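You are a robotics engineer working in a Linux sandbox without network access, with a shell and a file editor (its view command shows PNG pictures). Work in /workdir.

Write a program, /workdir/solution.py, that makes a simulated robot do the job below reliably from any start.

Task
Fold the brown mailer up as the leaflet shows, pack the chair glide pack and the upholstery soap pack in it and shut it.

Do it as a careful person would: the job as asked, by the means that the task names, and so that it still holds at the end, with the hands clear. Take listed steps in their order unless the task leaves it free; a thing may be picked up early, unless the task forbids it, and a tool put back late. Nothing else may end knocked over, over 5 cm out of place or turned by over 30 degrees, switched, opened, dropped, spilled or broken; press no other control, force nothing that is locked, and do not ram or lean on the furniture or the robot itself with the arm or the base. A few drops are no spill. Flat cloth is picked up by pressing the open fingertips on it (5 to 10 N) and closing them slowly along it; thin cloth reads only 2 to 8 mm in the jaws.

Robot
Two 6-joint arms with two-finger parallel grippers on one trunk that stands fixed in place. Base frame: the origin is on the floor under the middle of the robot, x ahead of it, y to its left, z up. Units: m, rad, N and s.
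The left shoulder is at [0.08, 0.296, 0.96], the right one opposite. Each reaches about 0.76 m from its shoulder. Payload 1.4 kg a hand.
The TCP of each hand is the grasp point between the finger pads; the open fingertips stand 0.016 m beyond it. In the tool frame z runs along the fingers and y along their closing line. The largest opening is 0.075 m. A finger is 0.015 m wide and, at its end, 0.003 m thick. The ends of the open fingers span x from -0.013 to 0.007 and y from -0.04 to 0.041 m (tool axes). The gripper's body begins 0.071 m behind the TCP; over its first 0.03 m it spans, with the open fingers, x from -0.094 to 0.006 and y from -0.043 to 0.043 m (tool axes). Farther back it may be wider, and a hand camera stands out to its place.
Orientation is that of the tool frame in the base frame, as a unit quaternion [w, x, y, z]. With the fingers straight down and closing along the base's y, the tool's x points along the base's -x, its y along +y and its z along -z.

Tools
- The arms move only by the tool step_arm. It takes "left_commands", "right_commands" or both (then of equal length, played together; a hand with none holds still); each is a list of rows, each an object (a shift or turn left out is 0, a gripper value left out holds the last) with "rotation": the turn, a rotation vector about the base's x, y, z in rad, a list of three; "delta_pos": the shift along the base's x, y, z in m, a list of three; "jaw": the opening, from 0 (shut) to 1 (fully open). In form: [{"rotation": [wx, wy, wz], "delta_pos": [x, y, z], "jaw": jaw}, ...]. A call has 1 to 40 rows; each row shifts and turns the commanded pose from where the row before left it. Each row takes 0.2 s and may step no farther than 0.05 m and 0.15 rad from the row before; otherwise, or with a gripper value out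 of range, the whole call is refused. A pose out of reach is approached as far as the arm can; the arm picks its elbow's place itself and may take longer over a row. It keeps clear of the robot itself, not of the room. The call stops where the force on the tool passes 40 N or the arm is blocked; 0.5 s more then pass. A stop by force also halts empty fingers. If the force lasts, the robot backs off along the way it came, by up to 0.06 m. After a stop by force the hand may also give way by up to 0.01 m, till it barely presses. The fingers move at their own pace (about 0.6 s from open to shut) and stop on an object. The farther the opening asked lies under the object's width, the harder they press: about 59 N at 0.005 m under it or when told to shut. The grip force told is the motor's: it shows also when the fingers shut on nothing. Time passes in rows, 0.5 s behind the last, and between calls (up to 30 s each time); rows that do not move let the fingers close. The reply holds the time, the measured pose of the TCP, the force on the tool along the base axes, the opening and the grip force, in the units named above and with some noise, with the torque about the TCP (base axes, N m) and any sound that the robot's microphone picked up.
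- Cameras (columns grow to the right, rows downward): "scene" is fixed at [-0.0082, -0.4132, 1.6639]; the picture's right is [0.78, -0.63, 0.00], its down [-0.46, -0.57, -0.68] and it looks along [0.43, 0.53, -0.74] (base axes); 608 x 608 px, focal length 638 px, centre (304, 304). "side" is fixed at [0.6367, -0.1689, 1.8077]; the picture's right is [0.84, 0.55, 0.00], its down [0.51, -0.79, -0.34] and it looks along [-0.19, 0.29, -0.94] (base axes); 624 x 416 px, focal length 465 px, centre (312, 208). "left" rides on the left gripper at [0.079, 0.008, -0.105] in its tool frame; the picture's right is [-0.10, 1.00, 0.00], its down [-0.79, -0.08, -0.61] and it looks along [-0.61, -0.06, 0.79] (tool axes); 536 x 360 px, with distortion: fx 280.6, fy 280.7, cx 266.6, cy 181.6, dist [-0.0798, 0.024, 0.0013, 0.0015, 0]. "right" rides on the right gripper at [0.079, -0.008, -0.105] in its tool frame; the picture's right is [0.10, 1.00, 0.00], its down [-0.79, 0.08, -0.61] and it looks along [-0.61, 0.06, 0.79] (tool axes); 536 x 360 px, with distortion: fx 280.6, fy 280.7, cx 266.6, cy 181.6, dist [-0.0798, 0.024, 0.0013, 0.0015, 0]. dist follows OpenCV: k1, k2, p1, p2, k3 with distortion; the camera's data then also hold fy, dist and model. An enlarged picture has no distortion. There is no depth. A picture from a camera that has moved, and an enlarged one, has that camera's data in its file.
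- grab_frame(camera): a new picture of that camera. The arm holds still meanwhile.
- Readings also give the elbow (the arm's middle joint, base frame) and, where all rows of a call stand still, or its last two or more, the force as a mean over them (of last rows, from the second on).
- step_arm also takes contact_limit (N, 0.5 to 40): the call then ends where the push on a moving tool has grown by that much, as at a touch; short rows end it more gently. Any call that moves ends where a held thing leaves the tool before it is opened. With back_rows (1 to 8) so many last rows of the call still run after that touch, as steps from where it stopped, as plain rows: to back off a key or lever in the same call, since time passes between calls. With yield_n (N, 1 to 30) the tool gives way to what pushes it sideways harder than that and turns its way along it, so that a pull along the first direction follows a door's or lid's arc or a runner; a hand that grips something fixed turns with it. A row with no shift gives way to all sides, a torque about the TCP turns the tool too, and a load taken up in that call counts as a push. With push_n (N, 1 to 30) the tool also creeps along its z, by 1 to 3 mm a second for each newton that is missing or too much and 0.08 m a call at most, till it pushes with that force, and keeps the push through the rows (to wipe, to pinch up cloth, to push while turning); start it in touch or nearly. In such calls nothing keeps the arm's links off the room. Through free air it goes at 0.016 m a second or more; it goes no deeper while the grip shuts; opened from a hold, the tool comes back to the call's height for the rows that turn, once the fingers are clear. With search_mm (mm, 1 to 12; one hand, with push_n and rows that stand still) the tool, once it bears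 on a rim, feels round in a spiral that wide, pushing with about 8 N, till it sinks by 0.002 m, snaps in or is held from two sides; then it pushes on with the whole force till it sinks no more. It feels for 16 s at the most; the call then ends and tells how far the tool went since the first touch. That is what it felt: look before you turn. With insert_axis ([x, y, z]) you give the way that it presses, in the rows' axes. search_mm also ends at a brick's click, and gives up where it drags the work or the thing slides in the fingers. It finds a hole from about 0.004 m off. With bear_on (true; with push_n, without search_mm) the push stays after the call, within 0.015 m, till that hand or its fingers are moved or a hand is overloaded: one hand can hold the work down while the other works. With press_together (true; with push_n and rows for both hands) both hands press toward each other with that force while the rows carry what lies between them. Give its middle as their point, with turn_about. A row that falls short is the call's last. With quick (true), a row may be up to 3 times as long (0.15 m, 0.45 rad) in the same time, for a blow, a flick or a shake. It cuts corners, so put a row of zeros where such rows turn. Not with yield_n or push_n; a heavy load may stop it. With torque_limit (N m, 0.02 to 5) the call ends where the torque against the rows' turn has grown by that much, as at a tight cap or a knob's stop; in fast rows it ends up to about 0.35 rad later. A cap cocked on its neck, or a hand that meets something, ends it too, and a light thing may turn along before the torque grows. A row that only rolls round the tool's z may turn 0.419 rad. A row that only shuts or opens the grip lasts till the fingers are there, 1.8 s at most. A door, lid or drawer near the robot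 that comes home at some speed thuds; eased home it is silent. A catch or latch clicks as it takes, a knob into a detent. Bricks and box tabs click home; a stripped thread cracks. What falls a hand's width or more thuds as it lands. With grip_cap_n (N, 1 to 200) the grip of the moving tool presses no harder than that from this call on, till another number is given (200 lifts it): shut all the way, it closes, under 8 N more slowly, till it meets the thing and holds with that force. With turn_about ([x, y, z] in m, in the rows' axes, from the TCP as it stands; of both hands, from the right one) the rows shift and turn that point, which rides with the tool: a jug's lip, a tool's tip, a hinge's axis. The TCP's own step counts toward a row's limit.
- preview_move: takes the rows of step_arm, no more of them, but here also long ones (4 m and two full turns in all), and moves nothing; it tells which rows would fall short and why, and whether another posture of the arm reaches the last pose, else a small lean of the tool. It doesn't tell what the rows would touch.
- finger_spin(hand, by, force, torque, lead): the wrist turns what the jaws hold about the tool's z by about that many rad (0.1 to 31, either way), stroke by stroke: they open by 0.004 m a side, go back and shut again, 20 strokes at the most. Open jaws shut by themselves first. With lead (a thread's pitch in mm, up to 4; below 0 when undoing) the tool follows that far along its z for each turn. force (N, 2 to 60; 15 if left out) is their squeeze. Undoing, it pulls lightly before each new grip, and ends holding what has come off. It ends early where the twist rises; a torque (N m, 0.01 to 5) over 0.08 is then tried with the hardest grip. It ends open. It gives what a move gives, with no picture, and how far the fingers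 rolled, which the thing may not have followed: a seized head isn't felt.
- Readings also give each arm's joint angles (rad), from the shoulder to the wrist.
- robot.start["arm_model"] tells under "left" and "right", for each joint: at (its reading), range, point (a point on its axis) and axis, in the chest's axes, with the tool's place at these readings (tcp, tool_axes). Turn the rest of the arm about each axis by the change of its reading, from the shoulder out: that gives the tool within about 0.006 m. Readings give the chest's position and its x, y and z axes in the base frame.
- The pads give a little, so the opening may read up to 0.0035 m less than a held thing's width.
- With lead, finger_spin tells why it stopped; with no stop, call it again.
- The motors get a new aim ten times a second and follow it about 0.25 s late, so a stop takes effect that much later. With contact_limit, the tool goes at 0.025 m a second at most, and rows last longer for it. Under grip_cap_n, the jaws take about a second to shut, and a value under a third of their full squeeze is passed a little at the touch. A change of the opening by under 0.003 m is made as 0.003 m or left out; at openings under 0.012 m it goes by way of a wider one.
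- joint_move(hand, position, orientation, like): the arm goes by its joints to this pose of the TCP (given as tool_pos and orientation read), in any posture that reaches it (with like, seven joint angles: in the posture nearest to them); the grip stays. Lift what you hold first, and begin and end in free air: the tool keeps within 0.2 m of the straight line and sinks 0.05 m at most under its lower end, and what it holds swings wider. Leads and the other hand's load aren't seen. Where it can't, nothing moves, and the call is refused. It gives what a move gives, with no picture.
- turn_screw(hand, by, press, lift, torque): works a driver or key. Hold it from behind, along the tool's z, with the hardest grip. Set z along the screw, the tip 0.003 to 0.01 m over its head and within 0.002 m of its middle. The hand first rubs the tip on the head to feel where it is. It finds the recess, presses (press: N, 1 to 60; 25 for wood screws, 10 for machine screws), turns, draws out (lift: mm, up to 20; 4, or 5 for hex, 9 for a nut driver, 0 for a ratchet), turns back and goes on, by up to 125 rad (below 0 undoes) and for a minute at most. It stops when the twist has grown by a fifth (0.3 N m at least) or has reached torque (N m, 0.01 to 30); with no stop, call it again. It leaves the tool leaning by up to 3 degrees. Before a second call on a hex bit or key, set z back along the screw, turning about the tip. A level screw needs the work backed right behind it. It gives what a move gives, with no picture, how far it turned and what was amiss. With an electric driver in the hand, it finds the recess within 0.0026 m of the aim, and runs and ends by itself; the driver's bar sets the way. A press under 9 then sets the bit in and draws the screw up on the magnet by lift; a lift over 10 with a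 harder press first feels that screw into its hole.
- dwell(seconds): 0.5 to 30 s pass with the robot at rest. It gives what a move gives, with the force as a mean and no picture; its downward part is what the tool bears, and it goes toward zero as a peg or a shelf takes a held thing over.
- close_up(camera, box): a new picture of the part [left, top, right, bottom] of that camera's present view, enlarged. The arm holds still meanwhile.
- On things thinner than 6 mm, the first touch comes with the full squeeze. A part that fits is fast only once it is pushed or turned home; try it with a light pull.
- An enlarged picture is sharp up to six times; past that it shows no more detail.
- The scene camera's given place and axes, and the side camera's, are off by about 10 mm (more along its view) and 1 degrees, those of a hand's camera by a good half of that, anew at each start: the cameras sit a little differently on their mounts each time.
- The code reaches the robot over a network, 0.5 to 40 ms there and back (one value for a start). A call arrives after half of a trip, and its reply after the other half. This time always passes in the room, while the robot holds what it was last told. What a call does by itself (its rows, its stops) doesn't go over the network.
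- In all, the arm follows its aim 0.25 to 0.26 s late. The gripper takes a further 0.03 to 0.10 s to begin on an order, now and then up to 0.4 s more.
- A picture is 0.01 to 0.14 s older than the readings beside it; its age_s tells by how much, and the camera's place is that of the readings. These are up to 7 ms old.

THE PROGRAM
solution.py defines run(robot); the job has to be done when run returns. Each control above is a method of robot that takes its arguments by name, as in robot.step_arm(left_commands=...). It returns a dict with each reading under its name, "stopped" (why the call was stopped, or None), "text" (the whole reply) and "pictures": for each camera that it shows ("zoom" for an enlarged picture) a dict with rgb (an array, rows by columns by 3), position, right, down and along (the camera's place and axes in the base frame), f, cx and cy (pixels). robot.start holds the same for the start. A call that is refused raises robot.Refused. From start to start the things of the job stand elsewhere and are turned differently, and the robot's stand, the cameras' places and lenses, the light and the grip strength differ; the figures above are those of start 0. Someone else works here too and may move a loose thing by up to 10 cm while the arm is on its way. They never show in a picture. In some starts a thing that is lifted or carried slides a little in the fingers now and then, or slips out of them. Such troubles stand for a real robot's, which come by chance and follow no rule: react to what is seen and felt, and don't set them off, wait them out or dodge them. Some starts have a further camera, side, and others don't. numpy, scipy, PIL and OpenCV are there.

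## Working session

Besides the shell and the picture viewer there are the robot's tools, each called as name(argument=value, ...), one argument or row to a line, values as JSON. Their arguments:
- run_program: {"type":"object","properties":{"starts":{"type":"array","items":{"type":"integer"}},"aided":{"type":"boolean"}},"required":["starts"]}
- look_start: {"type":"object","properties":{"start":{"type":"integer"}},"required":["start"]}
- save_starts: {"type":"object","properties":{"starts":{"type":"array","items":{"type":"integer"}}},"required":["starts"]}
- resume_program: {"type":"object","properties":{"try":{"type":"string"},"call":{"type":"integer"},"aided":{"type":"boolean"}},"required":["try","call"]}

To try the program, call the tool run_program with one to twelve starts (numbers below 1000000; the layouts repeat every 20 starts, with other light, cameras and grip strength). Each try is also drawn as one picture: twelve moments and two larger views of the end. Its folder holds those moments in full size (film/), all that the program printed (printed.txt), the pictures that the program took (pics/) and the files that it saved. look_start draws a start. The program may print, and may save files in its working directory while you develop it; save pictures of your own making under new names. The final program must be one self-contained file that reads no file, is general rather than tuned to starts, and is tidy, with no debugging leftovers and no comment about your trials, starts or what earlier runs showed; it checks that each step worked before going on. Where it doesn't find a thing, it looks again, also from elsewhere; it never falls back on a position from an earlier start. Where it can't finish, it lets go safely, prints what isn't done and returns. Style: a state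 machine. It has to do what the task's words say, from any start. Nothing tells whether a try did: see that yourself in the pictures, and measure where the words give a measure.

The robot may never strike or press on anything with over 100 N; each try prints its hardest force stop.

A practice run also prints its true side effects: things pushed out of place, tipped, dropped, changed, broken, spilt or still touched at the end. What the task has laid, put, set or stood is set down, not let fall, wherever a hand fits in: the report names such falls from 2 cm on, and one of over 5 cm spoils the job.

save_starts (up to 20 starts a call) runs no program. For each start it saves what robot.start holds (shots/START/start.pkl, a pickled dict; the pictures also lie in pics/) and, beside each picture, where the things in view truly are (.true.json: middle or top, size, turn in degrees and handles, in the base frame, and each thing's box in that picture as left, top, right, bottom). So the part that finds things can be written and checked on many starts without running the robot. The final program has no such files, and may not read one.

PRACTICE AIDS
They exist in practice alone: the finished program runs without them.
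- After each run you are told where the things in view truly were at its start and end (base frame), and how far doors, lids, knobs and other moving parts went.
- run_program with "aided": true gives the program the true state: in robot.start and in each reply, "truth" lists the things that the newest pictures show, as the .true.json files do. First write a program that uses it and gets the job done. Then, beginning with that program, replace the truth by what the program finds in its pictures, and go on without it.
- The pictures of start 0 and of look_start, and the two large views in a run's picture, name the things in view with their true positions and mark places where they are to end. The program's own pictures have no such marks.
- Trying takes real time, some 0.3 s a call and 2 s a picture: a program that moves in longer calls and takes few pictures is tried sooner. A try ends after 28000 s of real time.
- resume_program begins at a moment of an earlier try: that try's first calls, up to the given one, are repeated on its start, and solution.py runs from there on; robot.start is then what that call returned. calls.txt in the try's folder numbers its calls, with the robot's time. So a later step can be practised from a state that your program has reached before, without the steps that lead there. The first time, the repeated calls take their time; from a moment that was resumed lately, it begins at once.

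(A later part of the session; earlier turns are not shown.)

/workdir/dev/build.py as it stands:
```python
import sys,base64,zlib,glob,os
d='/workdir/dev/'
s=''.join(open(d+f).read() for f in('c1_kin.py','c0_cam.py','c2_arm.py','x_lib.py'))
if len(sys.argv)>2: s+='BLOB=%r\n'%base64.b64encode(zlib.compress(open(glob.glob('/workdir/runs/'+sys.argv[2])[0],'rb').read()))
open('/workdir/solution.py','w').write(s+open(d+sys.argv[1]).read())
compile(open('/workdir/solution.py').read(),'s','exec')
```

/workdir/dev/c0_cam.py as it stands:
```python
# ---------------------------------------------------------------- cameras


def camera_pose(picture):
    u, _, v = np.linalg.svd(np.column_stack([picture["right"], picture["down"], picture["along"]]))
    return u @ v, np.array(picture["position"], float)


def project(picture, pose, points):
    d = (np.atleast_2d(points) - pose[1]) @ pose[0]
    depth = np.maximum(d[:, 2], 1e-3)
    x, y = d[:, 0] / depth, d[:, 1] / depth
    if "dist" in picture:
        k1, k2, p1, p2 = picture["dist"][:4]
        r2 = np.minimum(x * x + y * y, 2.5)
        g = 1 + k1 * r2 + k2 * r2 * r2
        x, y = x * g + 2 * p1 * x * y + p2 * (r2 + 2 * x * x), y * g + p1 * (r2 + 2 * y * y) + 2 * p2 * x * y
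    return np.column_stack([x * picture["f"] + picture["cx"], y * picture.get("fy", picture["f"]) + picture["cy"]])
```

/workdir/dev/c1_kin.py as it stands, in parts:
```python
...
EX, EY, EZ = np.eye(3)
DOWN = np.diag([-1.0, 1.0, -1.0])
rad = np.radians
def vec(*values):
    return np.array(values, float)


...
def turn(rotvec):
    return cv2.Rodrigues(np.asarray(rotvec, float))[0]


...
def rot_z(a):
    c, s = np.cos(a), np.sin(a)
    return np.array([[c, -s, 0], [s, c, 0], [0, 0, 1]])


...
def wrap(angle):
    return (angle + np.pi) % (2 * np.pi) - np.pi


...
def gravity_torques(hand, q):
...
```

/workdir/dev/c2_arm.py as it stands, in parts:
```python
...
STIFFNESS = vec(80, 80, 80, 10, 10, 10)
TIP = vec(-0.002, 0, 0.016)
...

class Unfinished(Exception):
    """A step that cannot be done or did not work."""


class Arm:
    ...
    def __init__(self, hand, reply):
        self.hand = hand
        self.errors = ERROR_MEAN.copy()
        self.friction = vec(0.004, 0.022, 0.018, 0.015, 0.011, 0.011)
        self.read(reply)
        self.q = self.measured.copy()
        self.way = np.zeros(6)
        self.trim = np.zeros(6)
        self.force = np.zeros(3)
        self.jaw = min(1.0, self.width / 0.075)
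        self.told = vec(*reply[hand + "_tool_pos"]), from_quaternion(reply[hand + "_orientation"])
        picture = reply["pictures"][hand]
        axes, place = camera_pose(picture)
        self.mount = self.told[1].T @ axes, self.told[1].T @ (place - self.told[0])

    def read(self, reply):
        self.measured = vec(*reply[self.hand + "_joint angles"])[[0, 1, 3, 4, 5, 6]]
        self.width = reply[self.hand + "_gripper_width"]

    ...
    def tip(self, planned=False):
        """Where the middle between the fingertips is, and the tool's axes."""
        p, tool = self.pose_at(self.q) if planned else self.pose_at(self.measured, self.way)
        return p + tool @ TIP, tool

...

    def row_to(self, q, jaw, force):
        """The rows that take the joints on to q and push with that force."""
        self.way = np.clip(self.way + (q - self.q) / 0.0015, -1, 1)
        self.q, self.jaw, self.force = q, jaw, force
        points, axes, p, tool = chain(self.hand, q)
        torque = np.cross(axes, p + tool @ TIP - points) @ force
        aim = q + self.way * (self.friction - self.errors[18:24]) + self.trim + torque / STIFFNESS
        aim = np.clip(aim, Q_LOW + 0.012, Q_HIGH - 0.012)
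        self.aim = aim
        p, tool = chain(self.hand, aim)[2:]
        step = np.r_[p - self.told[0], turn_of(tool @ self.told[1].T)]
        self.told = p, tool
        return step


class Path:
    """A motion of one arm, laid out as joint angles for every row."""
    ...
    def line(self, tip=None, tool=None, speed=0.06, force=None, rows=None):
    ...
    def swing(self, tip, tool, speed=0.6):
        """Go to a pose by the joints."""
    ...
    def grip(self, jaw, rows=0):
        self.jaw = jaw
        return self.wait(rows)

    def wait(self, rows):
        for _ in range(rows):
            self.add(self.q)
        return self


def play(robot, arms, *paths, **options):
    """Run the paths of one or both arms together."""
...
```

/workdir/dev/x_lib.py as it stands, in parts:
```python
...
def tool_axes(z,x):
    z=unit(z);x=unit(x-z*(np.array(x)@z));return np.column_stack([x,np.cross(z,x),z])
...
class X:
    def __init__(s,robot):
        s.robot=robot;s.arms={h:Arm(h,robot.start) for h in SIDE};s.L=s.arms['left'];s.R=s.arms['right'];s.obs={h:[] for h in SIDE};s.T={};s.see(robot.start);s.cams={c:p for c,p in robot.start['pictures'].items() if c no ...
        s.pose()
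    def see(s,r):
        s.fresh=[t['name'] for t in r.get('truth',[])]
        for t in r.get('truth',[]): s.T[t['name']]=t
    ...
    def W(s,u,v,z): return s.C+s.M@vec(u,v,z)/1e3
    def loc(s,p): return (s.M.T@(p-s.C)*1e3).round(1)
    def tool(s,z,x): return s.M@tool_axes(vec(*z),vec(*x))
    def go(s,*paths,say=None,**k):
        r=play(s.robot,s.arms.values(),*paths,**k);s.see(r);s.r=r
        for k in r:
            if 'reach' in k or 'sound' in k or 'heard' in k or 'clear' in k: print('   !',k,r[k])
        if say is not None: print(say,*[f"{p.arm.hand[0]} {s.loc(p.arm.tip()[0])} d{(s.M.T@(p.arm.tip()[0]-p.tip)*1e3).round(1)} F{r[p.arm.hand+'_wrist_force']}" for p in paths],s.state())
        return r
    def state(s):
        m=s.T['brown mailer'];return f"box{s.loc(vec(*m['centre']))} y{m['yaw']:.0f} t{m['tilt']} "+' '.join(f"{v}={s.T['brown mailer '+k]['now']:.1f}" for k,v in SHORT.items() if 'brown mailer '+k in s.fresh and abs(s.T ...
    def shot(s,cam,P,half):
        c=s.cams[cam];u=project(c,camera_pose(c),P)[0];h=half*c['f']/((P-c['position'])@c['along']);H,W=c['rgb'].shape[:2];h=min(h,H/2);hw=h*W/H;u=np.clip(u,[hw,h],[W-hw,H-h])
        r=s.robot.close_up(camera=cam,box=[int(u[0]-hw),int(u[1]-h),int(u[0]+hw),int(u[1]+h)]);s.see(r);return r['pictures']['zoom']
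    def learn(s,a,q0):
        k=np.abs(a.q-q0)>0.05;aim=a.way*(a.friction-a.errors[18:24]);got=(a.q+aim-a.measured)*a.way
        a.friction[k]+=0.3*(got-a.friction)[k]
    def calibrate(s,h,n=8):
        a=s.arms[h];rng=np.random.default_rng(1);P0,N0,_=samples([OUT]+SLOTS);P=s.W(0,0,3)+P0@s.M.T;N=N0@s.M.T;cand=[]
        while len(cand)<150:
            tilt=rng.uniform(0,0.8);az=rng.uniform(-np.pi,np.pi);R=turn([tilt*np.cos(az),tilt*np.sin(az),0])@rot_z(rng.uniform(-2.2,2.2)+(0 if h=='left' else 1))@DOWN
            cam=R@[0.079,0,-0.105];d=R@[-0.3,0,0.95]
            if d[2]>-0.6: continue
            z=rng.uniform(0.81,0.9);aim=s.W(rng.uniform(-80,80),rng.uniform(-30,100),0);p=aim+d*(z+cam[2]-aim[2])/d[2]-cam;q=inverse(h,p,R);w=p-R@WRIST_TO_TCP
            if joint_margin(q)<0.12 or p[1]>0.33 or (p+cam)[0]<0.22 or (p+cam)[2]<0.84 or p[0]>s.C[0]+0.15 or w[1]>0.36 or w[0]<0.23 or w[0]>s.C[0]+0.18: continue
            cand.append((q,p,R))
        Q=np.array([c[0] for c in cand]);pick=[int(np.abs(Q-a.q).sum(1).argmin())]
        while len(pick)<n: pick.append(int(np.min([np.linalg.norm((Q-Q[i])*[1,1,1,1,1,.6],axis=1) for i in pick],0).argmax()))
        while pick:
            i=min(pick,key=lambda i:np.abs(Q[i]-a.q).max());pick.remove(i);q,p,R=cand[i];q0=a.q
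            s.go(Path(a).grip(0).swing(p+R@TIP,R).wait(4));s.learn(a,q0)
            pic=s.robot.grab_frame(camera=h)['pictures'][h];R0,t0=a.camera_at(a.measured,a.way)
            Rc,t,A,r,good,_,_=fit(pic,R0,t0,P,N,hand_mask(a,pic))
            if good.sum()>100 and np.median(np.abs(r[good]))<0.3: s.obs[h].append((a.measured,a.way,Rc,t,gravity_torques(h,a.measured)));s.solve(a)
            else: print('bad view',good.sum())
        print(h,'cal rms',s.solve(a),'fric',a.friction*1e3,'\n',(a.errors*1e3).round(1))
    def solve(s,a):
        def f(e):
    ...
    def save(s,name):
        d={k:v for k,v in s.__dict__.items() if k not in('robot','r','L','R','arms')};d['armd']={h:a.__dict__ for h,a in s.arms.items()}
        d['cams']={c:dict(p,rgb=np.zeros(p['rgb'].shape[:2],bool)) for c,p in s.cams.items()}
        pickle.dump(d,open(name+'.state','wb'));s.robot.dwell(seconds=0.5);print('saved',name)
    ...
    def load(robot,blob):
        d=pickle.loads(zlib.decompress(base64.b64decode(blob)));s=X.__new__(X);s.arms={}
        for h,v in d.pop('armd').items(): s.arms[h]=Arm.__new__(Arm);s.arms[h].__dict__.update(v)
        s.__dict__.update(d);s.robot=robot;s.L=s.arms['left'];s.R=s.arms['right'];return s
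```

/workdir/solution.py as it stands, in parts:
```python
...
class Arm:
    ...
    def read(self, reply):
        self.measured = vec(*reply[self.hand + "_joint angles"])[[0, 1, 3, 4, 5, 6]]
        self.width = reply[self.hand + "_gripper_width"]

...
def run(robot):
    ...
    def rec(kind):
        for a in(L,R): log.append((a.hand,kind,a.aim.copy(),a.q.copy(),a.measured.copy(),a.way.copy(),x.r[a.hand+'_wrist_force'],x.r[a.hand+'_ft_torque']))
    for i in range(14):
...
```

```bash
cd /workdir/dev; python3 - <<'EOF'
s=open('c2_arm.py').read()
s=s.replace('''

class Unfinished''','''
# How far each joint stays behind its aim: friction, friction per N m, droop per N m, and offset.
LAG_MEAN = np.array([[5.8, 1.5, 0, 0.5], [7, 1.55, 0.5, -7], [9, 1.1, -1, 1],
                     [10, 7, -4, 2.5], [10.7, 15, -7.5, 1.8], [10.6, 10, 0, 0]]) / 1000
LAG_SPREAD = np.array([[1, 0, 0, 1], [1.5, 0.2, 0.4, 3], [1.5, 0.2, 0.5, 3],
                       [1.5, 3, 2, 2], [1.5, 3, 2, 1], [1, 0, 0, 2]]) / 1000
LAG_SCATTER = vec(2.5, 3.6, 5, 4.5, 2.5, 3.2) / 1000


class Unfinished''',1)
s=s.replace("        self.friction = vec(0.004, 0.022, 0.018, 0.015, 0.011, 0.011)\n","        self.lag = LAG_MEAN.copy()\n        self.lag_doubt = np.array([np.diag(row ** 2) for row in LAG_SPREAD])\n")
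s=s.replace("        aim = q + self.way * (self.friction - self.errors[18:24]) + self.trim + torque / STIFFNESS\n",
"        aim = q + (self.lag_terms(torque) * self.lag).sum(1) + self.trim + torque / STIFFNESS\n")
s=s.replace('''    def row_to(self''','''    def lag_terms(self, torque=0.0):
        gravity = gravity_torques(self.hand, self.q)
        return np.column_stack([self.way, self.way * np.abs(torque - gravity), gravity, np.ones(6)])

    def learn_lag(self, before):
        """Learn from a motion through free air that began at these joint angles."""
        for j, terms in enumerate(self.lag_terms()):
            if abs(self.way[j]) == 1 and abs(self.q[j] - before[j]) > 0.015:
                miss = self.aim[j] - self.measured[j] - terms @ self.lag[j]
                spread = self.lag_doubt[j] @ terms
                variance = terms @ spread + LAG_SCATTER[j] ** 2
                if miss * miss < 12 * variance:
                    self.lag[j] += spread * miss / variance
                    self.lag_doubt[j] -= np.outer(spread, spread) / variance

    def row_to(self''')
open('c2_arm.py','w').write(s)
s=open('x_lib.py').read()
a=s.index("    def learn(s,a,q0)");b=s.index("    def calibrate")
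s=s[:a]+s[b:]
s=s.replace(";s.learn(a,q0)","").replace("s.go(Path(a).grip(0).swing(p+R@TIP,R).wait(4))","s.go(Path(a).grip(0).swing(p+R@TIP,R).wait(4),free=1)").replace(",'fric',a.friction*1e3,'\\n',(a.errors*1e3).round(1))",")")
s=s.replace("""    def go(s,*paths,say=None,**k):
        r=play(s.robot,s.arms.values(),*paths,**k);s.see(r);s.r=r
""","""    def go(s,*paths,say=None,free=0,**k):
        q0=[p.arm.q for p in paths]
        r=play(s.robot,s.arms.values(),*paths,**k);s.see(r);s.r=r
        if free:
            for p,q in zip(paths,q0): p.arm.learn_lag(q)
""")
s=s.replace(" F{r[p.arm.hand+'_wrist_force']}\"","\"+(f\" F{r[p.arm.hand+'_wrist_force']}\" if np.abs(r[p.arm.hand+'_wrist_force']).max()>12 else '')")
s=s.replace("""return f"box{s.loc(vec(*m['centre']))} y{m['yaw']:.0f} t{m['tilt']} "+""","""d=s.loc(vec(*m['centre']));dy=np.degrees(wrap(rad(m['yaw'])-np.arctan2(s.M[1,0],s.M[0,0])));return (f"box{d} y{dy:.0f} t{m['tilt']} " if np.abs(d-[0,0,1.5]).max()>1.6 or abs(dy)>1.1 or m['tilt'] else '')+""")
open('x_lib.py','w').write(s)
EOF
cat > e1.py <<'EOF'
def run(robot):
    x=X(robot);L,R=x.L,x.R
    x.calibrate('left')
    x.go(Path(L).swing(vec(0.3,0.3,0.92),DOWN).wait(3),free=1)
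    x.go(Path(R).swing(vec(0.35,-0.1,0.92),rot_z(0.6)@DOWN).wait(3),free=1)
    x.calibrate('right',7)
    x.go(Path(R).swing(vec(0.35,-0.15,0.92),rot_z(0.6)@DOWN).wait(3),free=1)
    t=x.tool((0,0,-1),(0,-1,0))
    x.go(Path(L).swing(x.W(0,0,60),t).wait(3),say='above',free=1)
    x.shot('side',x.W(0,60,0),0.27)
    x.save('cal')
EOF
python3 build.py e1.py
```

```text
(no output)
```

run_program(
  starts=[9],
  aided=true,
)

```text
start 9: the program ran to its end; ended at 92 s after 36 calls; force stops 0; side effects: none; picture: runs/019_start9/film.png
truly, at the start (base frame, m): brown mailer middle [0.471, 0.198, 0.742], turned -90.0 degrees; chair glide pack middle [0.703, -0.254, 0.749], turned -159.0 degrees; brown mailer inside top [0.475, 0.198, 0.743], turned -90.0 degrees; upholstery soap pack middle [0.686, -0.116, 0.749], turned -6.0 degrees; green cloth middle [0.403, 0.527, 0.763], its own corners [[0.314, 0.554, 0.742], [0.399, 0.488, 0.741], [0.333, 0.481, 0.747], [0.495, 0.652, 0.745]], 22% lying open; brown mailer left front ear middle [0.385, 0.313, 0.742], turned to -0.0 degrees (shut 90.0, open 0.0); brown mailer left inner wall middle [0.472, 0.392, 0.741], turned to 0.0 degrees (shut 90.0, open 0.0); white tray middle [0.435, -0.235, 0.752], turned -90.0 degrees; brown mailer left wall top middle [0.471, 0.357, 0.742], turned to 0.0 degrees (shut 90.0, open 0.0); teal lint roller middle [0.55, 0.455, 0.832], turned -90.0 degrees; brown mailer left outer wall middle [0.471, 0.323, 0.742], turned to -0.0 degrees (shut 90.0, open 0.0); sticky roll middle [0.55, 0.555, 0.79], turned -90.0 degrees; brown mailer front wall middle [0.383, 0.198, 0.742], turned to 0.0 degrees (shut 90.0, open 0.0); brown mailer left back ear middle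 [0.558, 0.312, 0.742], turned to 0.0 degrees (shut 90.0, open 0.0); clear cover middle [0.635, 0.525, 0.8], turned -90.0 degrees
truly, at the end (base frame, m): brown mailer middle [0.471, 0.198, 0.742], turned -90.0 degrees; chair glide pack middle [0.703, -0.254, 0.749], turned -159.0 degrees; brown mailer inside top [0.475, 0.198, 0.743], turned -90.0 degrees; upholstery soap pack middle [0.686, -0.116, 0.749], turned -6.0 degrees; brown mailer front wall middle [0.383, 0.198, 0.742], turned to 0.0 degrees (shut 90.0, open 0.0); brown mailer back wall middle [0.559, 0.197, 0.742], turned to 0.0 degrees (shut 90.0, open 0.0); brown mailer left outer wall middle [0.471, 0.323, 0.742], turned to -0.0 degrees (shut 90.0, open 0.0); brown mailer right outer wall middle [0.47, 0.073, 0.742], turned to 0.0 degrees (shut 90.0, open 0.0); brown mailer left front ear middle [0.385, 0.313, 0.742], turned to -0.0 degrees (shut 90.0, open 0.0); brown mailer left back ear middle [0.558, 0.312, 0.742], turned to 0.0 degrees (shut 90.0, open 0.0); brown mailer right front ear middle [0.384, 0.083, 0.742], turned to 0.0 degrees (shut 90.0, open 0.0); brown mailer right back ear middle [0.557, 0.082, 0.742], turned to -0.0 degrees (shut 90.0, open 0.0); brown mailer left wall top middle [0.471, 0.357, 0.742], turned to 0.0 degrees (shut 90.0, open 0.0); brown mailer right wall top middle [0.47, 0.038, 0.742], turned to 0.0 degrees (shut 90.0, open 0.0); brown mailer lid middle [0.645, 0.197, 0.742], turned to -0.0 degrees (shut 90.0, open 0.0); brown mailer left inner wall middle [0.472, 0.392, 0.741], turned to 0.0 degrees (shut 90.0, open 0.0)
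truly, parts that move: brown mailer left front ear turns from 90 (shut) to 0 (open) degrees: -0 at the start, -0 to -0 on the way, -0 at the end; brown mailer left inner wall turns from 90 (shut) to 0 (open) degrees: 0 at the start, 0 to 0 on the way, 0 at the end; brown mailer left wall top turns from 90 (shut) to 0 (open) degrees: 0 at the start, 0 to 0 on the way, 0 at the end; brown mailer left outer wall turns from 90 (shut) to 0 (open) degrees: -0 at the start, -0 to -0 on the way, -0 at the end; brown mailer front wall turns from 90 (shut) to 0 (open) degrees: 0 at the start, 0 to 0 on the way, 0 at the end; brown mailer left back ear turns from 90 (shut) to 0 (open) degrees: 0 at the start, 0 to 0 on the way, 0 at the end; brown mailer back wall turns from 90 (shut) to 0 (open) degrees: 0 at the start, 0 to 0 on the way, 0 at the end; brown mailer right outer wall turns from 90 (shut) to 0 (open) degrees: 0 at the start, 0 to 0 on the way, 0 at the end
left cal rms 0.7
right cal rms 0.7
above l [-2.1 -2.  58.3] d[-2.1 -2.  -1.7] 
saved cal
```

```bash
cd /workdir/dev; cat >> x_lib.py <<'EOF'
def pry(x,arm,n,cam,jaw=.5):
    "n: push direction (mailer frame), cam: side of the camera"
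    n=vec(*n);cam=vec(*cam);side=np.cross(n,EZ)
    def pose(P,al,be=0,ga=0):
        T=tool_axes(-EZ,cam);s=-np.sign(T[:,1]@n)
        T=turn(np.cross(n,cam)*rad(ga))@T
        T=turn(np.cross(EZ,cam)*rad(be))@T
        T=turn(side*rad(al))@T
        T=x.M@T
        return x.W(*P)-T@(vec(-.002,s*jaw*.0375,.016)-TIP)+EZ*.002*np.sin(rad(al)),T
    return pose
EOF
cat > e4.py <<'EOF'
def run(robot):
    x=X.load(robot,BLOB);L,R=x.L,x.R;ang=lambda n:x.T['brown mailer '+n]['now']
    tl=x.tool((0,0,-1),(0,-1,0))
    x.go(Path(L).line(x.W(-10,0,3),tl).line(force=[0,0,-12],rows=3).wait(2),say='hold')
    P=pry(x,R,(-1,0,0),(0,-1,0));F=lambda f,d=0:x.M@[-f,0,-d]
    x.go(Path(R).grip(.5).swing(*P((228,0,50),3)).wait(2),free=1)
    for al in(20,12,30):
        x.go(Path(R).line(*P((228,0,8),3)).line(*P((227,0,0),3),speed=.015).wait(2),say='down')
        x.go(Path(R).line(*P((224,0,0),3),force=F(3,1.5),rows=6).wait(2),say='in')
        x.go(Path(R).line(*P((223,0,22),3),force=F(3),rows=5).wait(1),say='up')
        x.go(Path(R).line(*P((223,0,11),3),force=F(2),rows=5).wait(1),say='lower')
        x.go(Path(R).line(*P((230,0,12),3),force=F(0),rows=5).wait(1),say='off')
        x.go(Path(R).line(*P((229,0,6),al)).line(*P((227,0,0),al),speed=.015).wait(2),say='down')
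        robot.close_up(camera='right',box=[180,130,360,250])
        x.go(Path(R).line(*P((221,0,0),al),force=F(1,0),rows=5).wait(2),say='in')
        x.go(Path(R).line(*P((221,0,6),al),force=F(1),rows=3).line(*P((215,0,12),40),force=F(0),rows=6).wait(2),say='under')
        robot.close_up(camera='right',box=[180,130,360,250])
        if ang('right outer wall')>1.5: break
        x.go(Path(R).line(*P((230,0,20),3)))
    else: return
    for u,z in((190,16),(170,20),(150,26),(130,32),(110,38),(95,45),(80,45)):
        x.go(Path(R).line(*P((u,0,z),40),rows=3).wait(2),say=f'push {u} {z}')
        if u in(190,110):robot.close_up(camera='right',box=[0,0,536,360])
        if u<=170: x.go(Path(R).line(*P((min(u+60,200),0,8),40)).wait(2),say='   back')
    x.shot('side',x.W(100,0,0),0.2)
EOF
python3 build.py e4.py '019*/cal.state'
```

```text
(no output)
```

resume_program(
  try="019_start9",
  call=36,
  aided=true,
)

```text
start 9: the program ran to its end; ended at 139 s after 28 calls; force stops 0; side effects: mailer is still touched; mailer right inner is still touched; picture: runs/020_start9/film.png
truly, at the start (base frame, m): brown mailer middle [0.471, 0.198, 0.742], turned -90.0 degrees; chair glide pack middle [0.703, -0.254, 0.749], turned -159.0 degrees; brown mailer inside top [0.475, 0.198, 0.743], turned -90.0 degrees; upholstery soap pack middle [0.686, -0.116, 0.749], turned -6.0 degrees; green cloth middle [0.403, 0.527, 0.763], its own corners [[0.314, 0.554, 0.742], [0.399, 0.488, 0.741], [0.333, 0.481, 0.747], [0.495, 0.652, 0.745]], 22% lying open; brown mailer left front ear middle [0.385, 0.313, 0.742], turned to -0.0 degrees (shut 90.0, open 0.0); brown mailer left inner wall middle [0.472, 0.392, 0.741], turned to 0.0 degrees (shut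 90.0, open 0.0); white tray middle [0.435, -0.235, 0.752], turned -90.0 degrees; brown mailer left wall top middle [0.471, 0.357, 0.742], turned to 0.0 degrees (shut 90.0, open 0.0); teal lint roller middle [0.55, 0.455, 0.832], turned -90.0 degrees; brown mailer left outer wall middle [0.471, 0.323, 0.742], turned to -0.0 degrees (shut 90.0, open 0.0); sticky roll middle [0.55, 0.555, 0.79], turned -90.0 degrees; brown mailer front wall middle [0.383, 0.198, 0.742], turned to 0.0 degrees (shut 90.0, open 0.0); brown mailer left back ear middle [0.558, 0.312, 0.742], turned to 0.0 degrees (shut 90.0, open 0.0); clear cover middle [0.635, 0.525, 0.8], turned -90.0 degrees
truly, at the end (base frame, m): brown mailer middle [0.473, 0.206, 0.741], turned -88.0 degrees; chair glide pack middle [0.703, -0.254, 0.749], turned -159.0 degrees; brown mailer inside top [0.477, 0.206, 0.743], turned -88.0 degrees; upholstery soap pack middle [0.686, -0.116, 0.749], turned -6.0 degrees; brown mailer right wall top middle [0.478, 0.07, 0.792], turned to 0.9 degrees (shut 90.0, open 0.0); brown mailer right outer wall middle [0.477, 0.092, 0.766], turned to 49.8 degrees (shut 90.0, open 0.0); brown mailer right inner wall middle [0.478, 0.049, 0.819], turned to 1.6 degrees (shut 90.0, open 0.0); brown mailer front wall middle [0.385, 0.203, 0.742], turned to 0.1 degrees (shut 90.0, open 0.0); brown mailer back wall middle [0.561, 0.209, 0.741], turned to 0.0 degrees (shut 90.0, open 0.0); brown mailer right front ear middle [0.39, 0.088, 0.742], turned to 0.0 degrees (shut 90.0, open 0.0); brown mailer right back ear middle [0.564, 0.094, 0.742], turned to 0.0 degrees (shut 90.0, open 0.0); brown mailer left outer wall middle [0.469, 0.331, 0.742], turned to 0.2 degrees (shut 90.0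, open 0.0); brown mailer left front ear middle [0.382, 0.318, 0.742], turned to 0.1 degrees (shut 90.0, open 0.0); brown mailer left back ear middle [0.556, 0.324, 0.742], turned to 0.1 degrees (shut 90.0, open 0.0); brown mailer left wall top middle [0.467, 0.365, 0.742], turned to 0.0 degrees (shut 90.0, open 0.0); brown mailer lid middle [0.647, 0.212, 0.742], turned to 0.0 degrees (shut 90.0, open 0.0)
truly, parts that move: brown mailer left front ear turns from 90 (shut) to 0 (open) degrees: -0 at the start, -0 to 0.1 on the way, 0.1 at the end; brown mailer left inner wall turns from 90 (shut) to 0 (open) degrees: 0 at the start, 0 to 0 on the way, 0 at the end; brown mailer left wall top turns from 90 (shut) to 0 (open) degrees: 0 at the start, 0 to 0 on the way, 0 at the end; brown mailer left outer wall turns from 90 (shut) to 0 (open) degrees: -0 at the start, -0 to 0.3 on the way, 0.2 at the end; brown mailer front wall turns from 90 (shut) to 0 (open) degrees: 0 at the start, 0 to 0.1 on the way, 0.1 at the end; brown mailer left back ear turns from 90 (shut) to 0 (open) degrees: 0 at the start, 0 to 0.1 on the way, 0.1 at the end; brown mailer back wall turns from 90 (shut) to 0 (open) degrees: 0 at the start, 0 to 0 on the way, 0 at the end; brown mailer right outer wall turns from 90 (shut) to 0 (open) degrees: 0 at the start, 0 to 87.2 on the way, 49.8 at the end
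hold l [-10.7  -5.5   1.1] d[-0.7 -5.5 -1.9] F[1.2, -0.9, 12.7] 
down r [209.7   1.    3.4] d[1.4 1.  2.3] 
in r [202.2  -1.5   2.5] d[-3.1 -1.5  1.4] 
up r [200.1  -1.   26. ] d[-4.1 -1.   2.9] ro=6.3 rt=4.3 ri=3.9
lower r [201.1  -0.5   9.1] d[-3.1 -0.5 -3. ] ro=0.6 rt=1.8 ri=1.9
off r [209.3  -1.1  12.2] d[-2.  -1.1 -0.9] ro=0.5 rt=1.3 ri=1.3
down r [209.2   2.2   7.7] d[-0.2  2.2  0.6] ro=0.5 rt=1.3 ri=1.3
in r [203.9  -0.6   7.7] d[ 0.5 -0.6  0.6] ro=0.6 rt=1.2 ri=1.3
under r [205.5  -2.5  19.3] d[ 4.9 -2.5 -6.1] ro=2.9 rt=1.3 ri=1.3
push 190 16 r [194.7  -0.7  20.3] d[19.  -0.7 -9. ] ro=5.1 rt=4.6 ri=4.3
push 170 20 r [171.3  -2.3  23.6] d[15.7 -2.3 -9.7] box[-4.  0.  1.] y0 t0 lo=0.3 ro=11.1 rt=8.5 ri=7.9
   back r [187.4  -2.1  16.5] d[ 1.8 -2.1 -4.8] box[-4.  0.  1.] y0 t0 lo=0.3 ro=6.4 rt=4.3 ri=4.1
push 150 26 r [141.    2.4  36.6] d[ 5.3  2.4 -2.7] box[-5.  1.  1.] y1 t0 ro=22.1 rt=11.1 ri=10.2
   back r [185.5  -1.6  18.3] d[-0.1 -1.6 -3.1] box[-5.  1.  1.] y1 t0 ro=9.1 rt=2.3 ri=2.2
push 130 32 r [120.8   2.6  43.4] d[ 5.1  2.6 -2. ] box[-6.  1.  1.] y1 t0 ro=35.5 rt=6.2 ri=5.4
   back r [174.7  -0.4  19.4] d[-1.  -0.4 -1.9] box[-5.  1.  1.] y1 t0 ro=14.3 rt=1.3 ri=1.4
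push 110 38 r [106.3   6.3  53.2] d[10.6  6.3  1.8] box[-6.  1.  1.] y1 t0 ro=49.6 rt=-0.4 ri=-1.5
   back r [155.2  -0.4  19.5] d[-0.4 -0.4 -1.8] box[-6.  1.  1.] y1 t0 ro=21.4 rt=1.3 ri=1.4
push 95 45 r [94.8  7.1 59.2] d[14.2  7.1  0.9] box[-7.  1.  1.] y1 t0 ro=61.9 rt=-8.1 ri=-7.4
   back r [139.   -2.7  19. ] d[-1.7 -2.7 -2.4] box[-7.  1.  1.] y1 t0 ro=26.9 rt=1.2 ri=1.2
push 80 45 r [73.6  4.8 62.9] d[7.9 4.8 4.6] box[-8.  2.  1.] y2 t0 ro=87.2 rt=-7.3 ri=-5.8
   back r [126.9   6.5  29.6] d[1.3 6.5 8.3] box[-8.  2.  1.] y2 t0 ro=49.8 rt=0.9 ri=1.6
```

```bash
cd /workdir/dev; cat > e4.py <<'EOF'
def run(robot):
    x=X.load(robot,BLOB);L,R=x.L,x.R;ang=lambda n:x.T['brown mailer '+n]['now']
    tl=x.tool((.3,0,-1),(0,-1,0))
    x.go(Path(L).line(x.W(-20,0,3),tl).line(force=[0,0,-15],rows=3).wait(2),say='hold')
    P=pry(x,R,(-1,0,0),(0,-1,0));F=lambda f,d=0:x.M@[-f,0,-d]
    x.go(Path(R).grip(.5).swing(*P((228,0,50),3)).wait(2),free=1)
    al=20
    x.go(Path(R).line(*P((228,0,8),3)).line(*P((227,0,0),3),speed=.015).line(*P((224,0,0),3),force=F(3,1.5),rows=6).wait(2).line(*P((223,0,22),3),force=F(3),rows=5).wait(1),say='up')
    x.go(Path(R).line(*P((223,0,13),3),force=F(2),rows=5).line(*P((230,0,13),3),force=F(0),rows=5).wait(1),say='off')
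    x.go(Path(R).line(*P((229,0,6),al)).line(*P((227,0,0),al),speed=.015).line(*P((221,0,0),al),force=F(1,0),rows=5).wait(2),say='in')
    x.go(Path(R).line(*P((221,0,8),al),force=F(1),rows=3).line(*P((215,0,20),40),force=F(0),rows=6).wait(2),say='under')
    x.go(Path(R).line(*P((190,0,50),40)).wait(2),say='lift')
    x.go(Path(R).line(*P((160,0,60),40)).wait(2),say='lift')
    x.go(Path(R).line(*P((130,0,60),40)).wait(2),say='lift')
    x.go(Path(R).line(*P((180,0,30),40)).line(*P((235,0,30),40)).wait(2),say='free')
    x.see(robot.dwell(seconds=20));print(x.state())
    T=x.tool((-.77,0,-.64),(0,-1,0))
    arc=lambda t,r=45:x.W(93.3+r*np.cos(rad(t))+4*np.sin(rad(t)),0,1.5+r*np.sin(rad(t))-4*np.cos(rad(t)))
    x.go(Path(R).grip(0).line(x.W(235,0,12),T).wait(2),say='shut')
    for th in(60,90,110,130):
        p=Path(R).line(x.W(190,0,12))
        for t in np.arange(30,th+1,10): p.line(arc(t))
        x.go(p.wait(2),say=f'to {th}')
        if th==110:
            x.shot('side',x.W(100,0,0),0.2);x.see(robot.dwell(seconds=10));print(x.state())
        p=Path(R)
        for t in np.arange(th-15,29,-15): p.line(arc(t))
        x.go(p.line(x.W(235,0,12)).wait(2),say=f'   back')
    x.see(robot.dwell(seconds=30));print(x.state())
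    x.shot('side',x.W(100,0,0),0.2)
EOF
python3 build.py e4.py '019*/cal.state'
```

```text
(no output)
```

resume_program(
  try="019_start9",
  call=36,
  aided=true,
)

```text
start 9: the program ran to its end; ended at 215 s after 24 calls; force stops 0; side effects: mailer is still touched; picture: runs/021_start9/film.png
truly, at the start (base frame, m): brown mailer middle [0.471, 0.198, 0.742], turned -90.0 degrees; chair glide pack middle [0.703, -0.254, 0.749], turned -159.0 degrees; brown mailer inside top [0.475, 0.198, 0.743], turned -90.0 degrees; upholstery soap pack middle [0.686, -0.116, 0.749], turned -6.0 degrees; green cloth middle [0.403, 0.527, 0.763], its own corners [[0.314, 0.554, 0.742], [0.399, 0.488, 0.741], [0.333, 0.481, 0.747], [0.495, 0.652, 0.745]], 22% lying open; brown mailer left front ear middle [0.385, 0.313, 0.742], turned to -0.0 degrees (shut 90.0, open 0.0); brown mailer left inner wall middle [0.472, 0.392, 0.741], turned to 0.0 degrees (shut 90.0, open 0.0); white tray middle [0.435, -0.235, 0.752], turned -90.0 degrees; brown mailer left wall top middle [0.471, 0.357, 0.742], turned to 0.0 degrees (shut 90.0, open 0.0); teal lint roller middle [0.55, 0.455, 0.832], turned -90.0 degrees; brown mailer left outer wall middle [0.471, 0.323, 0.742], turned to -0.0 degrees (shut 90.0, open 0.0); sticky roll middle [0.55, 0.555, 0.79], turned -90.0 degrees; brown mailer front wall middle [0.383, 0.198, 0.742], turned to 0.0 degrees (shut 90.0, open 0.0); brown mailer left back ear middle [0.558, 0.312, 0.742], turned to 0.0 degrees (shut 90.0, open 0.0); clear cover middle [0.635, 0.525, 0.8], turned -90.0 degrees
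truly, at the end (base frame, m): brown mailer middle [0.471, 0.198, 0.741], turned -90.0 degrees; chair glide pack middle [0.703, -0.254, 0.749], turned -159.0 degrees; brown mailer inside top [0.475, 0.198, 0.743], turned -90.0 degrees; upholstery soap pack middle [0.686, -0.116, 0.749], turned -6.0 degrees; brown mailer front wall middle [0.383, 0.198, 0.742], turned to 0.1 degrees (shut 90.0, open 0.0); brown mailer left outer wall middle [0.471, 0.323, 0.742], turned to 0.1 degrees (shut 90.0, open 0.0); brown mailer back wall middle [0.559, 0.198, 0.741], turned to 0.0 degrees (shut 90.0, open 0.0); brown mailer left front ear middle [0.384, 0.313, 0.742], turned to 0.0 degrees (shut 90.0, open 0.0); brown mailer right wall top middle [0.471, 0.072, 0.799], turned to 6.7 degrees (shut 90.0, open 0.0); brown mailer left back ear middle [0.558, 0.313, 0.742], turned to 0.0 degrees (shut 90.0, open 0.0); brown mailer right inner wall middle [0.471, 0.059, 0.831], turned to 1.9 degrees (shut 90.0, open 0.0); brown mailer left wall top middle [0.471, 0.358, 0.742], turned to -0.0 degrees (shut 90.0, open 0.0); brown mailer right outer wall middle [0.471, 0.089, 0.769], turned to 60.2 degrees (shut 90.0, open 0.0); brown mailer right front ear middle [0.384, 0.083, 0.742], turned to 0.0 degrees (shut 90.0, open 0.0); brown mailer right back ear middle [0.557, 0.083, 0.742], turned to 0.0 degrees (shut 90.0, open 0.0); brown mailer left inner wall middle [0.471, 0.392, 0.742], turned to -0.0 degrees (shut 90.0, open 0.0)
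truly, parts that move: brown mailer left front ear turns from 90 (shut) to 0 (open) degrees: -0 at the start, -0 to -0 on the way, 0 at the end; brown mailer left inner wall turns from 90 (shut) to 0 (open) degrees: 0 at the start, 0 to 0 on the way, -0 at the end; brown mailer left wall top turns from 90 (shut) to 0 (open) degrees: 0 at the start, 0 to 0 on the way, -0 at the end; brown mailer left outer wall turns from 90 (shut) to 0 (open) degrees: -0 at the start, -0 to 0.1 on the way, 0.1 at the end; brown mailer front wall turns from 90 (shut) to 0 (open) degrees: 0 at the start, 0 to 0.1 on the way, 0.1 at the end; brown mailer left back ear turns from 90 (shut) to 0 (open) degrees: 0 at the start, 0 to 0 on the way, 0 at the end; brown mailer back wall turns from 90 (shut) to 0 (open) degrees: 0 at the start, 0 to 0 on the way, 0 at the end; brown mailer right outer wall turns from 90 (shut) to 0 (open) degrees: 0 at the start, 0 to 118.4 on the way, 60.2 at the end
hold l [-23.   -4.6   0.5] d[-3.  -4.6 -2.5] F[4.0, 0.5, 15.5] 
up r [199.1  -0.1  30.5] d[-5.2 -0.1  7.4] ro=7.0 rt=5.6 ri=5.1
off r [209.6  -4.6  13.5] d[-1.6 -4.6 -0.6] ro=0.7 rt=1.3 ri=1.3
in r [204.    0.7   8.3] d[0.7 0.7 1.2] ro=0.7 rt=1.3 ri=1.3
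under r [206.7  -1.9  27.2] d[ 6.  -1.9 -6.1] ro=4.6 rt=2.3 ri=1.9
lift r [185.    0.5  56.5] d[ 9.4  0.5 -6.9] ro=15.4 rt=10.8 ri=9.8
lift r [156.5  -3.8  64.6] d[10.9 -3.8 -8.7] ro=24.9 rt=18.2 ri=9.8
lift r [125.9  -0.1  67.4] d[10.2 -0.1 -6. ] ro=47.3 rt=10.9 ri=3.9
free r [220.   -1.8  42.6] d[-0.7 -1.8 -0.8] ro=19.1 rt=7.8 ri=3.0
ro=19.1 rt=7.8 ri=3.0
shut r [236.   -1.4  10.1] d[ 1.  -1.4 -1.9] ro=15.3 rt=6.7 ri=2.1
to 60 r [128.1  -0.5  37.5] d[ 8.8 -0.5 -1. ] ro=49.4 rt=7.6 ri=2.9
   back r [234.6   1.1   9.7] d[-0.4  1.1 -2.3] ro=22.1 rt=8.3 ri=3.4
to 90 r [105.2  -0.1  41.5] d[ 7.9 -0.1 -5. ] ro=75.9 rt=5.9 ri=1.4
   back r [233.4  -2.   12.4] d[-1.6 -2.   0.4] ro=35.0 rt=8.4 ri=3.2
to 110 r [91.3 -1.2 39.5] d[ 9.6 -1.2 -5.6] ro=95.2 rt=5.4 ri=1.0
ro=97.1 rt=5.4 ri=1.0
   back r [235.2  -2.5  10.8] d[ 0.2 -2.5 -1.2] ro=54.4 rt=5.5 ri=1.1
to 130 r [75.9 -1.7 36. ] d[ 8.4 -1.7 -2.5] ro=118.4 rt=6.7 ri=1.9
   back r [235.1   0.3  12.5] d[0.1 0.3 0.5] ro=60.2 rt=6.7 ri=1.9
ro=60.2 rt=6.7 ri=1.9
```

```bash
cd /workdir/dev; python3 - <<'EOF'
s=open('e4.py').read()
s=s[:s.index("    x.see(robot.dwell(seconds=20))")]
s=s.replace("x.W(-20,0,3),tl","x.W(-40,45,3),tl").replace("x.tool((.3,0,-1),(0,-1,0))","x.tool((.4,-.3,-1),(0,-1,0))").replace(",say='lift'","").replace(",say='in'","").replace(",say='under'","")
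s+='''    T=x.tool((-.77,0,-.64),(0,-1,0))
    arc=lambda t,r=45:x.W(93.3+r*np.cos(rad(t))+4*np.sin(rad(t)),0,1.5+r*np.sin(rad(t))-4*np.cos(rad(t)))
    x.go(Path(R).grip(0).line(x.W(235,0,12),T).line(x.W(180,0,12)).wait(2))
    for th,hold in((100,0),(100,0),(100,0),(100,5),(100,30),(100,120),(130,0),(130,30),(160,0),(160,30)):
        p=Path(R)
        for t in np.arange(30,th+1,10): p.line(arc(t))
        x.go(p.wait(2));a=ang('right outer wall');d=np.linalg.norm(R.tip()[0]-p.tip)*1e3
        for k in range(0,hold,30): x.see(robot.dwell(seconds=min(30,hold)))
        b=ang('right outer wall');d2=np.linalg.norm(R.tip()[0]-p.tip)*1e3;p=Path(R)
        for t in np.arange(th-10,29,-10): p.line(arc(t))
        x.go(p.line(x.W(180,0,12)).wait(2));print(th,hold,a,b,'d %.1f %.1f'%(d,d2),x.state())
    for k in range(3): x.see(robot.dwell(seconds=30));print(x.state())
    x.shot('side',x.W(100,0,0),0.2)
'''
open('e4.py','w').write(s)
EOF
python3 build.py e4.py '019*/cal.state'
```

```text
(no output)
```

resume_program(
  try="019_start9",
  call=36,
  aided=true,
)

```text
start 9: the program crashed; ended at 92 s after 0 calls; force stops 0; side effects: none; picture: runs/022_start9/film.png
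truly, at the start (base frame, m): brown mailer middle [0.471, 0.198, 0.742], turned -90.0 degrees; chair glide pack middle [0.703, -0.254, 0.749], turned -159.0 degrees; brown mailer inside top [0.475, 0.198, 0.743], turned -90.0 degrees; upholstery soap pack middle [0.686, -0.116, 0.749], turned -6.0 degrees; green cloth middle [0.403, 0.527, 0.763], its own corners [[0.314, 0.554, 0.742], [0.399, 0.488, 0.741], [0.333, 0.481, 0.747], [0.495, 0.652, 0.745]], 22% lying open; brown mailer left front ear middle [0.385, 0.313, 0.742], turned to -0.0 degrees (shut 90.0, open 0.0); brown mailer left inner wall middle [0.472, 0.392, 0.741], turned to 0.0 degrees (shut 90.0, open 0.0); white tray middle [0.435, -0.235, 0.752], turned -90.0 degrees; brown mailer left wall top middle [0.471, 0.357, 0.742], turned to 0.0 degrees (shut 90.0, open 0.0); teal lint roller middle [0.55, 0.455, 0.832], turned -90.0 degrees; brown mailer left outer wall middle [0.471, 0.323, 0.742], turned to -0.0 degrees (shut 90.0, open 0.0); sticky roll middle [0.55, 0.555, 0.79], turned -90.0 degrees; brown mailer front wall middle [0.383, 0.198, 0.742], turned to 0.0 degrees (shut 90.0, open 0.0); brown mailer left back ear middle [0.558, 0.312, 0.742], turned to 0.0 degrees (shut 90.0, open 0.0); clear cover middle [0.635, 0.525, 0.8], turned -90.0 degrees
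truly, at the end (base frame, m): brown mailer middle [0.471, 0.198, 0.742], turned -90.0 degrees; chair glide pack middle [0.703, -0.254, 0.749], turned -159.0 degrees; brown mailer inside top [0.475, 0.198, 0.743], turned -90.0 degrees; upholstery soap pack middle [0.686, -0.116, 0.749], turned -6.0 degrees; brown mailer front wall middle [0.383, 0.198, 0.742], turned to 0.0 degrees (shut 90.0, open 0.0); brown mailer back wall middle [0.559, 0.197, 0.742], turned to 0.0 degrees (shut 90.0, open 0.0); brown mailer left outer wall middle [0.471, 0.323, 0.742], turned to -0.0 degrees (shut 90.0, open 0.0); brown mailer right outer wall middle [0.47, 0.073, 0.742], turned to 0.0 degrees (shut 90.0, open 0.0); brown mailer left front ear middle [0.385, 0.313, 0.742], turned to -0.0 degrees (shut 90.0, open 0.0); brown mailer left back ear middle [0.558, 0.312, 0.742], turned to 0.0 degrees (shut 90.0, open 0.0); brown mailer right front ear middle [0.384, 0.083, 0.742], turned to 0.0 degrees (shut 90.0, open 0.0); brown mailer right back ear middle [0.557, 0.082, 0.742], turned to -0.0 degrees (shut 90.0, open 0.0); brown mailer left wall top middle [0.471, 0.357, 0.742], turned to 0.0 degrees (shut 90.0, open 0.0); brown mailer right wall top middle [0.47, 0.038, 0.742], turned to 0.0 degrees (shut 90.0, open 0.0); brown mailer lid middle [0.645, 0.197, 0.742], turned to -0.0 degrees (shut 90.0, open 0.0); brown mailer left inner wall middle [0.472, 0.392, 0.741], turned to 0.0 degrees (shut 90.0, open 0.0)
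truly, parts that move: brown mailer left front ear turns from 90 (shut) to 0 (open) degrees: -0 at the start, -0 to -0 on the way, -0 at the end; brown mailer left inner wall turns from 90 (shut) to 0 (open) degrees: 0 at the start, 0 to 0 on the way, 0 at the end; brown mailer left wall top turns from 90 (shut) to 0 (open) degrees: 0 at the start, 0 to 0 on the way, 0 at the end; brown mailer left outer wall turns from 90 (shut) to 0 (open) degrees: -0 at the start, -0 to -0 on the way, -0 at the end; brown mailer front wall turns from 90 (shut) to 0 (open) degrees: 0 at the start, 0 to 0 on the way, 0 at the end; brown mailer left back ear turns from 90 (shut) to 0 (open) degrees: 0 at the start, 0 to 0 on the way, 0 at the end; brown mailer back wall turns from 90 (shut) to 0 (open) degrees: 0 at the start, 0 to 0 on the way, 0 at the end; brown mailer right outer wall turns from 90 (shut) to 0 (open) degrees: 0 at the start, 0 to 0 on the way, 0 at the end
Traceback (most recent call last):
  File "solution.py", line 474, in run
    x.go(Path(L).line(x.W(-40,45,3),tl).line(force=[0,0,-15],rows=3).wait(2),say='hold')
         ~~~~~~~~~~~~^^^^^^^^^^^^^^^^^^
  File "solution.py", line 283, in line
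    raise Unfinished(f"a place is out of the {self.arm.hand} hand's reach: {tip} {q}")
<run_path>.Unfinished: a place is out of the left hand's reach: [0.516 0.238 0.743] None
```

```bash
cd /workdir/dev; cat > dry.py <<'EOF'
import sys,io,contextlib,traceback,os,pickle,numpy as np
os.chdir('/tmp');g={};exec(compile(open('/workdir/solution.py').read(),'solution.py','exec'),g)
class Mock:
    class Refused(Exception): pass
    def __init__(s): s.x=None;s.start=pickle.load(open('/workdir/shots/9/start.pkl','rb'));s.t=0
    def reply(s):
        r={'stopped':None,'text':'','truth':[],'time_s':s.t,'pictures':{k:dict(s.start['pictures']['left']) for k in('zoom','left','right')}}
        for h,a in s.x.arms.items():
            q=a.q;r[h+'_joint angles']=[q[0],q[1],0,*q[2:]];r[h+'_gripper_width']=a.jaw*.075;r[h+'_wrist_force']=[0,0,0];r[h+'_ft_torque']=[0,0,0]
        return r
    def __getattr__(s,n):
        def f(**k):
            s.t+=.5+.2*len(k.get('left_commands',k.get('right_commands',[])))+k.get('seconds',0);return s.reply()
        return f
m=Mock();load=g['X'].load
def ld(robot,blob): m.x=load(robot,blob);return m.x
g['X'].load=staticmethod(ld);g['DRY']=True
out=io.StringIO()
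try:
    with contextlib.redirect_stdout(out): g['run'](m)
    print('dry ok',round(m.t),'s')
except Exception:
    print(out.getvalue()[-300:]);print(''.join(traceback.format_exc().splitlines(True)[-9:]))
if len(sys.argv)>1: print(out.getvalue())
EOF
echo 'DRY=False' >> x_lib.py
cat > b.sh <<'EOF'
cd /workdir/dev; python3 build.py "$1" "$2" && python3 dry.py $3
EOF
chmod +x b.sh
sed -i 's/x.tool((.4,-.3,-1),(0,-1,0))/x.tool((.3,.15,-1),(0,-1,0))/' e4.py; ./b.sh e4.py '019*/cal.state'
```

```text
dry ok 410 s
```

resume_program(
  try="019_start9",
  call=36,
  aided=true,
)

```text
start 9: the program ran to its end; ended at 505 s after 43 calls; force stops 0; side effects: mailer is still touched; picture: runs/023_start9/film.png
truly, at the start (base frame, m): brown mailer middle [0.471, 0.198, 0.742], turned -90.0 degrees; chair glide pack middle [0.703, -0.254, 0.749], turned -159.0 degrees; brown mailer inside top [0.475, 0.198, 0.743], turned -90.0 degrees; upholstery soap pack middle [0.686, -0.116, 0.749], turned -6.0 degrees; green cloth middle [0.403, 0.527, 0.763], its own corners [[0.314, 0.554, 0.742], [0.399, 0.488, 0.741], [0.333, 0.481, 0.747], [0.495, 0.652, 0.745]], 22% lying open; brown mailer left front ear middle [0.385, 0.313, 0.742], turned to -0.0 degrees (shut 90.0, open 0.0); brown mailer left inner wall middle [0.472, 0.392, 0.741], turned to 0.0 degrees (shut 90.0, open 0.0); white tray middle [0.435, -0.235, 0.752], turned -90.0 degrees; brown mailer left wall top middle [0.471, 0.357, 0.742], turned to 0.0 degrees (shut 90.0, open 0.0); teal lint roller middle [0.55, 0.455, 0.832], turned -90.0 degrees; brown mailer left outer wall middle [0.471, 0.323, 0.742], turned to -0.0 degrees (shut 90.0, open 0.0); sticky roll middle [0.55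, 0.555, 0.79], turned -90.0 degrees; brown mailer front wall middle [0.383, 0.198, 0.742], turned to 0.0 degrees (shut 90.0, open 0.0); brown mailer left back ear middle [0.558, 0.312, 0.742], turned to 0.0 degrees (shut 90.0, open 0.0); clear cover middle [0.635, 0.525, 0.8], turned -90.0 degrees
truly, at the end (base frame, m): brown mailer middle [0.471, 0.199, 0.741], turned -90.0 degrees; chair glide pack middle [0.703, -0.254, 0.749], turned -159.0 degrees; brown mailer inside top [0.475, 0.199, 0.743], turned -90.0 degrees; upholstery soap pack middle [0.686, -0.116, 0.749], turned -6.0 degrees; brown mailer back wall middle [0.559, 0.198, 0.741], turned to 0.0 degrees (shut 90.0, open 0.0); brown mailer left outer wall middle [0.471, 0.324, 0.742], turned to 0.0 degrees (shut 90.0, open 0.0); brown mailer left back ear middle [0.558, 0.313, 0.742], turned to 0.0 degrees (shut 90.0, open 0.0); brown mailer right outer wall middle [0.47, 0.102, 0.773], turned to 83.4 degrees (shut 90.0, open 0.0); brown mailer right wall top middle [0.47, 0.098, 0.808], turned to 7.0 degrees (shut 90.0, open 0.0); brown mailer right front ear middle [0.384, 0.084, 0.742], turned to -0.0 degrees (shut 90.0, open 0.0); brown mailer left wall top middle [0.472, 0.359, 0.742], turned to -0.0 degrees (shut 90.0, open 0.0); brown mailer right inner wall middle [0.47, 0.1, 0.842], turned to 2.2 degrees (shut 90.0, open 0.0); brown mailer right back ear middle [0.557, 0.083, 0.742], turned to 0.0 degrees (shut 90.0, open 0.0); brown mailer front wall middle [0.383, 0.199, 0.742], turned to 0.0 degrees (shut 90.0, open 0.0); brown mailer left front ear middle [0.385, 0.314, 0.742], turned to 0.0 degrees (shut 90.0, open 0.0); brown mailer lid middle [0.645, 0.198, 0.742], turned to -0.0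 degrees (shut 90.0, open 0.0)
truly, parts that move: brown mailer left front ear turns from 90 (shut) to 0 (open) degrees: -0 at the start, -0 to -0 on the way, 0 at the end; brown mailer left inner wall turns from 90 (shut) to 0 (open) degrees: 0 at the start, 0 to 0 on the way, 0 at the end; brown mailer left wall top turns from 90 (shut) to 0 (open) degrees: 0 at the start, 0 to 0 on the way, -0 at the end; brown mailer left outer wall turns from 90 (shut) to 0 (open) degrees: -0 at the start, -0 to 0.1 on the way, 0 at the end; brown mailer front wall turns from 90 (shut) to 0 (open) degrees: 0 at the start, 0 to 0 on the way, 0 at the end; brown mailer left back ear turns from 90 (shut) to 0 (open) degrees: 0 at the start, 0 to 0 on the way, 0 at the end; brown mailer back wall turns from 90 (shut) to 0 (open) degrees: 0 at the start, 0 to 0 on the way, 0 at the end; brown mailer right outer wall turns from 90 (shut) to 0 (open) degrees: 0 at the start, 0 to 140.7 on the way, 83.4 at the end
hold l [-41.8  35.7   0.9] d[-1.8 -9.3 -2.1] F[-0.3, 0.1, 15.2] 
up r [200.8   1.1  24.7] d[-3.5  1.1  1.6] ro=5.8 rt=4.2 ri=3.7
off r [206.8  -1.6  13.7] d[-4.4 -1.6 -0.4] ro=0.7 rt=1.2 ri=1.3
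free r [220.2  -1.5  43.5] d[-0.5 -1.5  0.1] ro=19.8 rt=7.4 ri=2.7
100 0 84.8 84.8 d 10.8 10.8 ro=39.7 rt=7.0 ri=2.1
100 0 87.1 87.1 d 8.8 8.8 ro=42.9 rt=6.6 ri=1.8
100 0 87.9 87.9 d 8.4 8.4 ro=45.0 rt=6.1 ri=1.5
100 5 87.5 88.1 d 9.0 9.0 ro=48.8 rt=7.4 ri=2.4
100 30 88.5 90.8 d 8.5 8.5 ro=50.9 rt=7.3 ri=2.3
100 120 89.0 91.8 d 7.9 7.9 ro=51.6 rt=7.1 ri=2.2
130 0 120.8 120.8 d 5.8 5.8 ro=59.6 rt=7.1 ri=2.2
130 30 119.5 122.8 d 6.5 6.5 ro=71.4 rt=7.1 ri=2.2
160 0 140.7 140.7 d 12.0 12.0 ro=76.9 rt=7.1 ri=2.2
160 30 140.7 140.5 d 11.7 11.7 ro=83.4 rt=7.1 ri=2.2
ro=83.4 rt=7.1 ri=2.2
ro=83.4 rt=7.0 ri=2.2
ro=83.4 rt=7.0 ri=2.2
```

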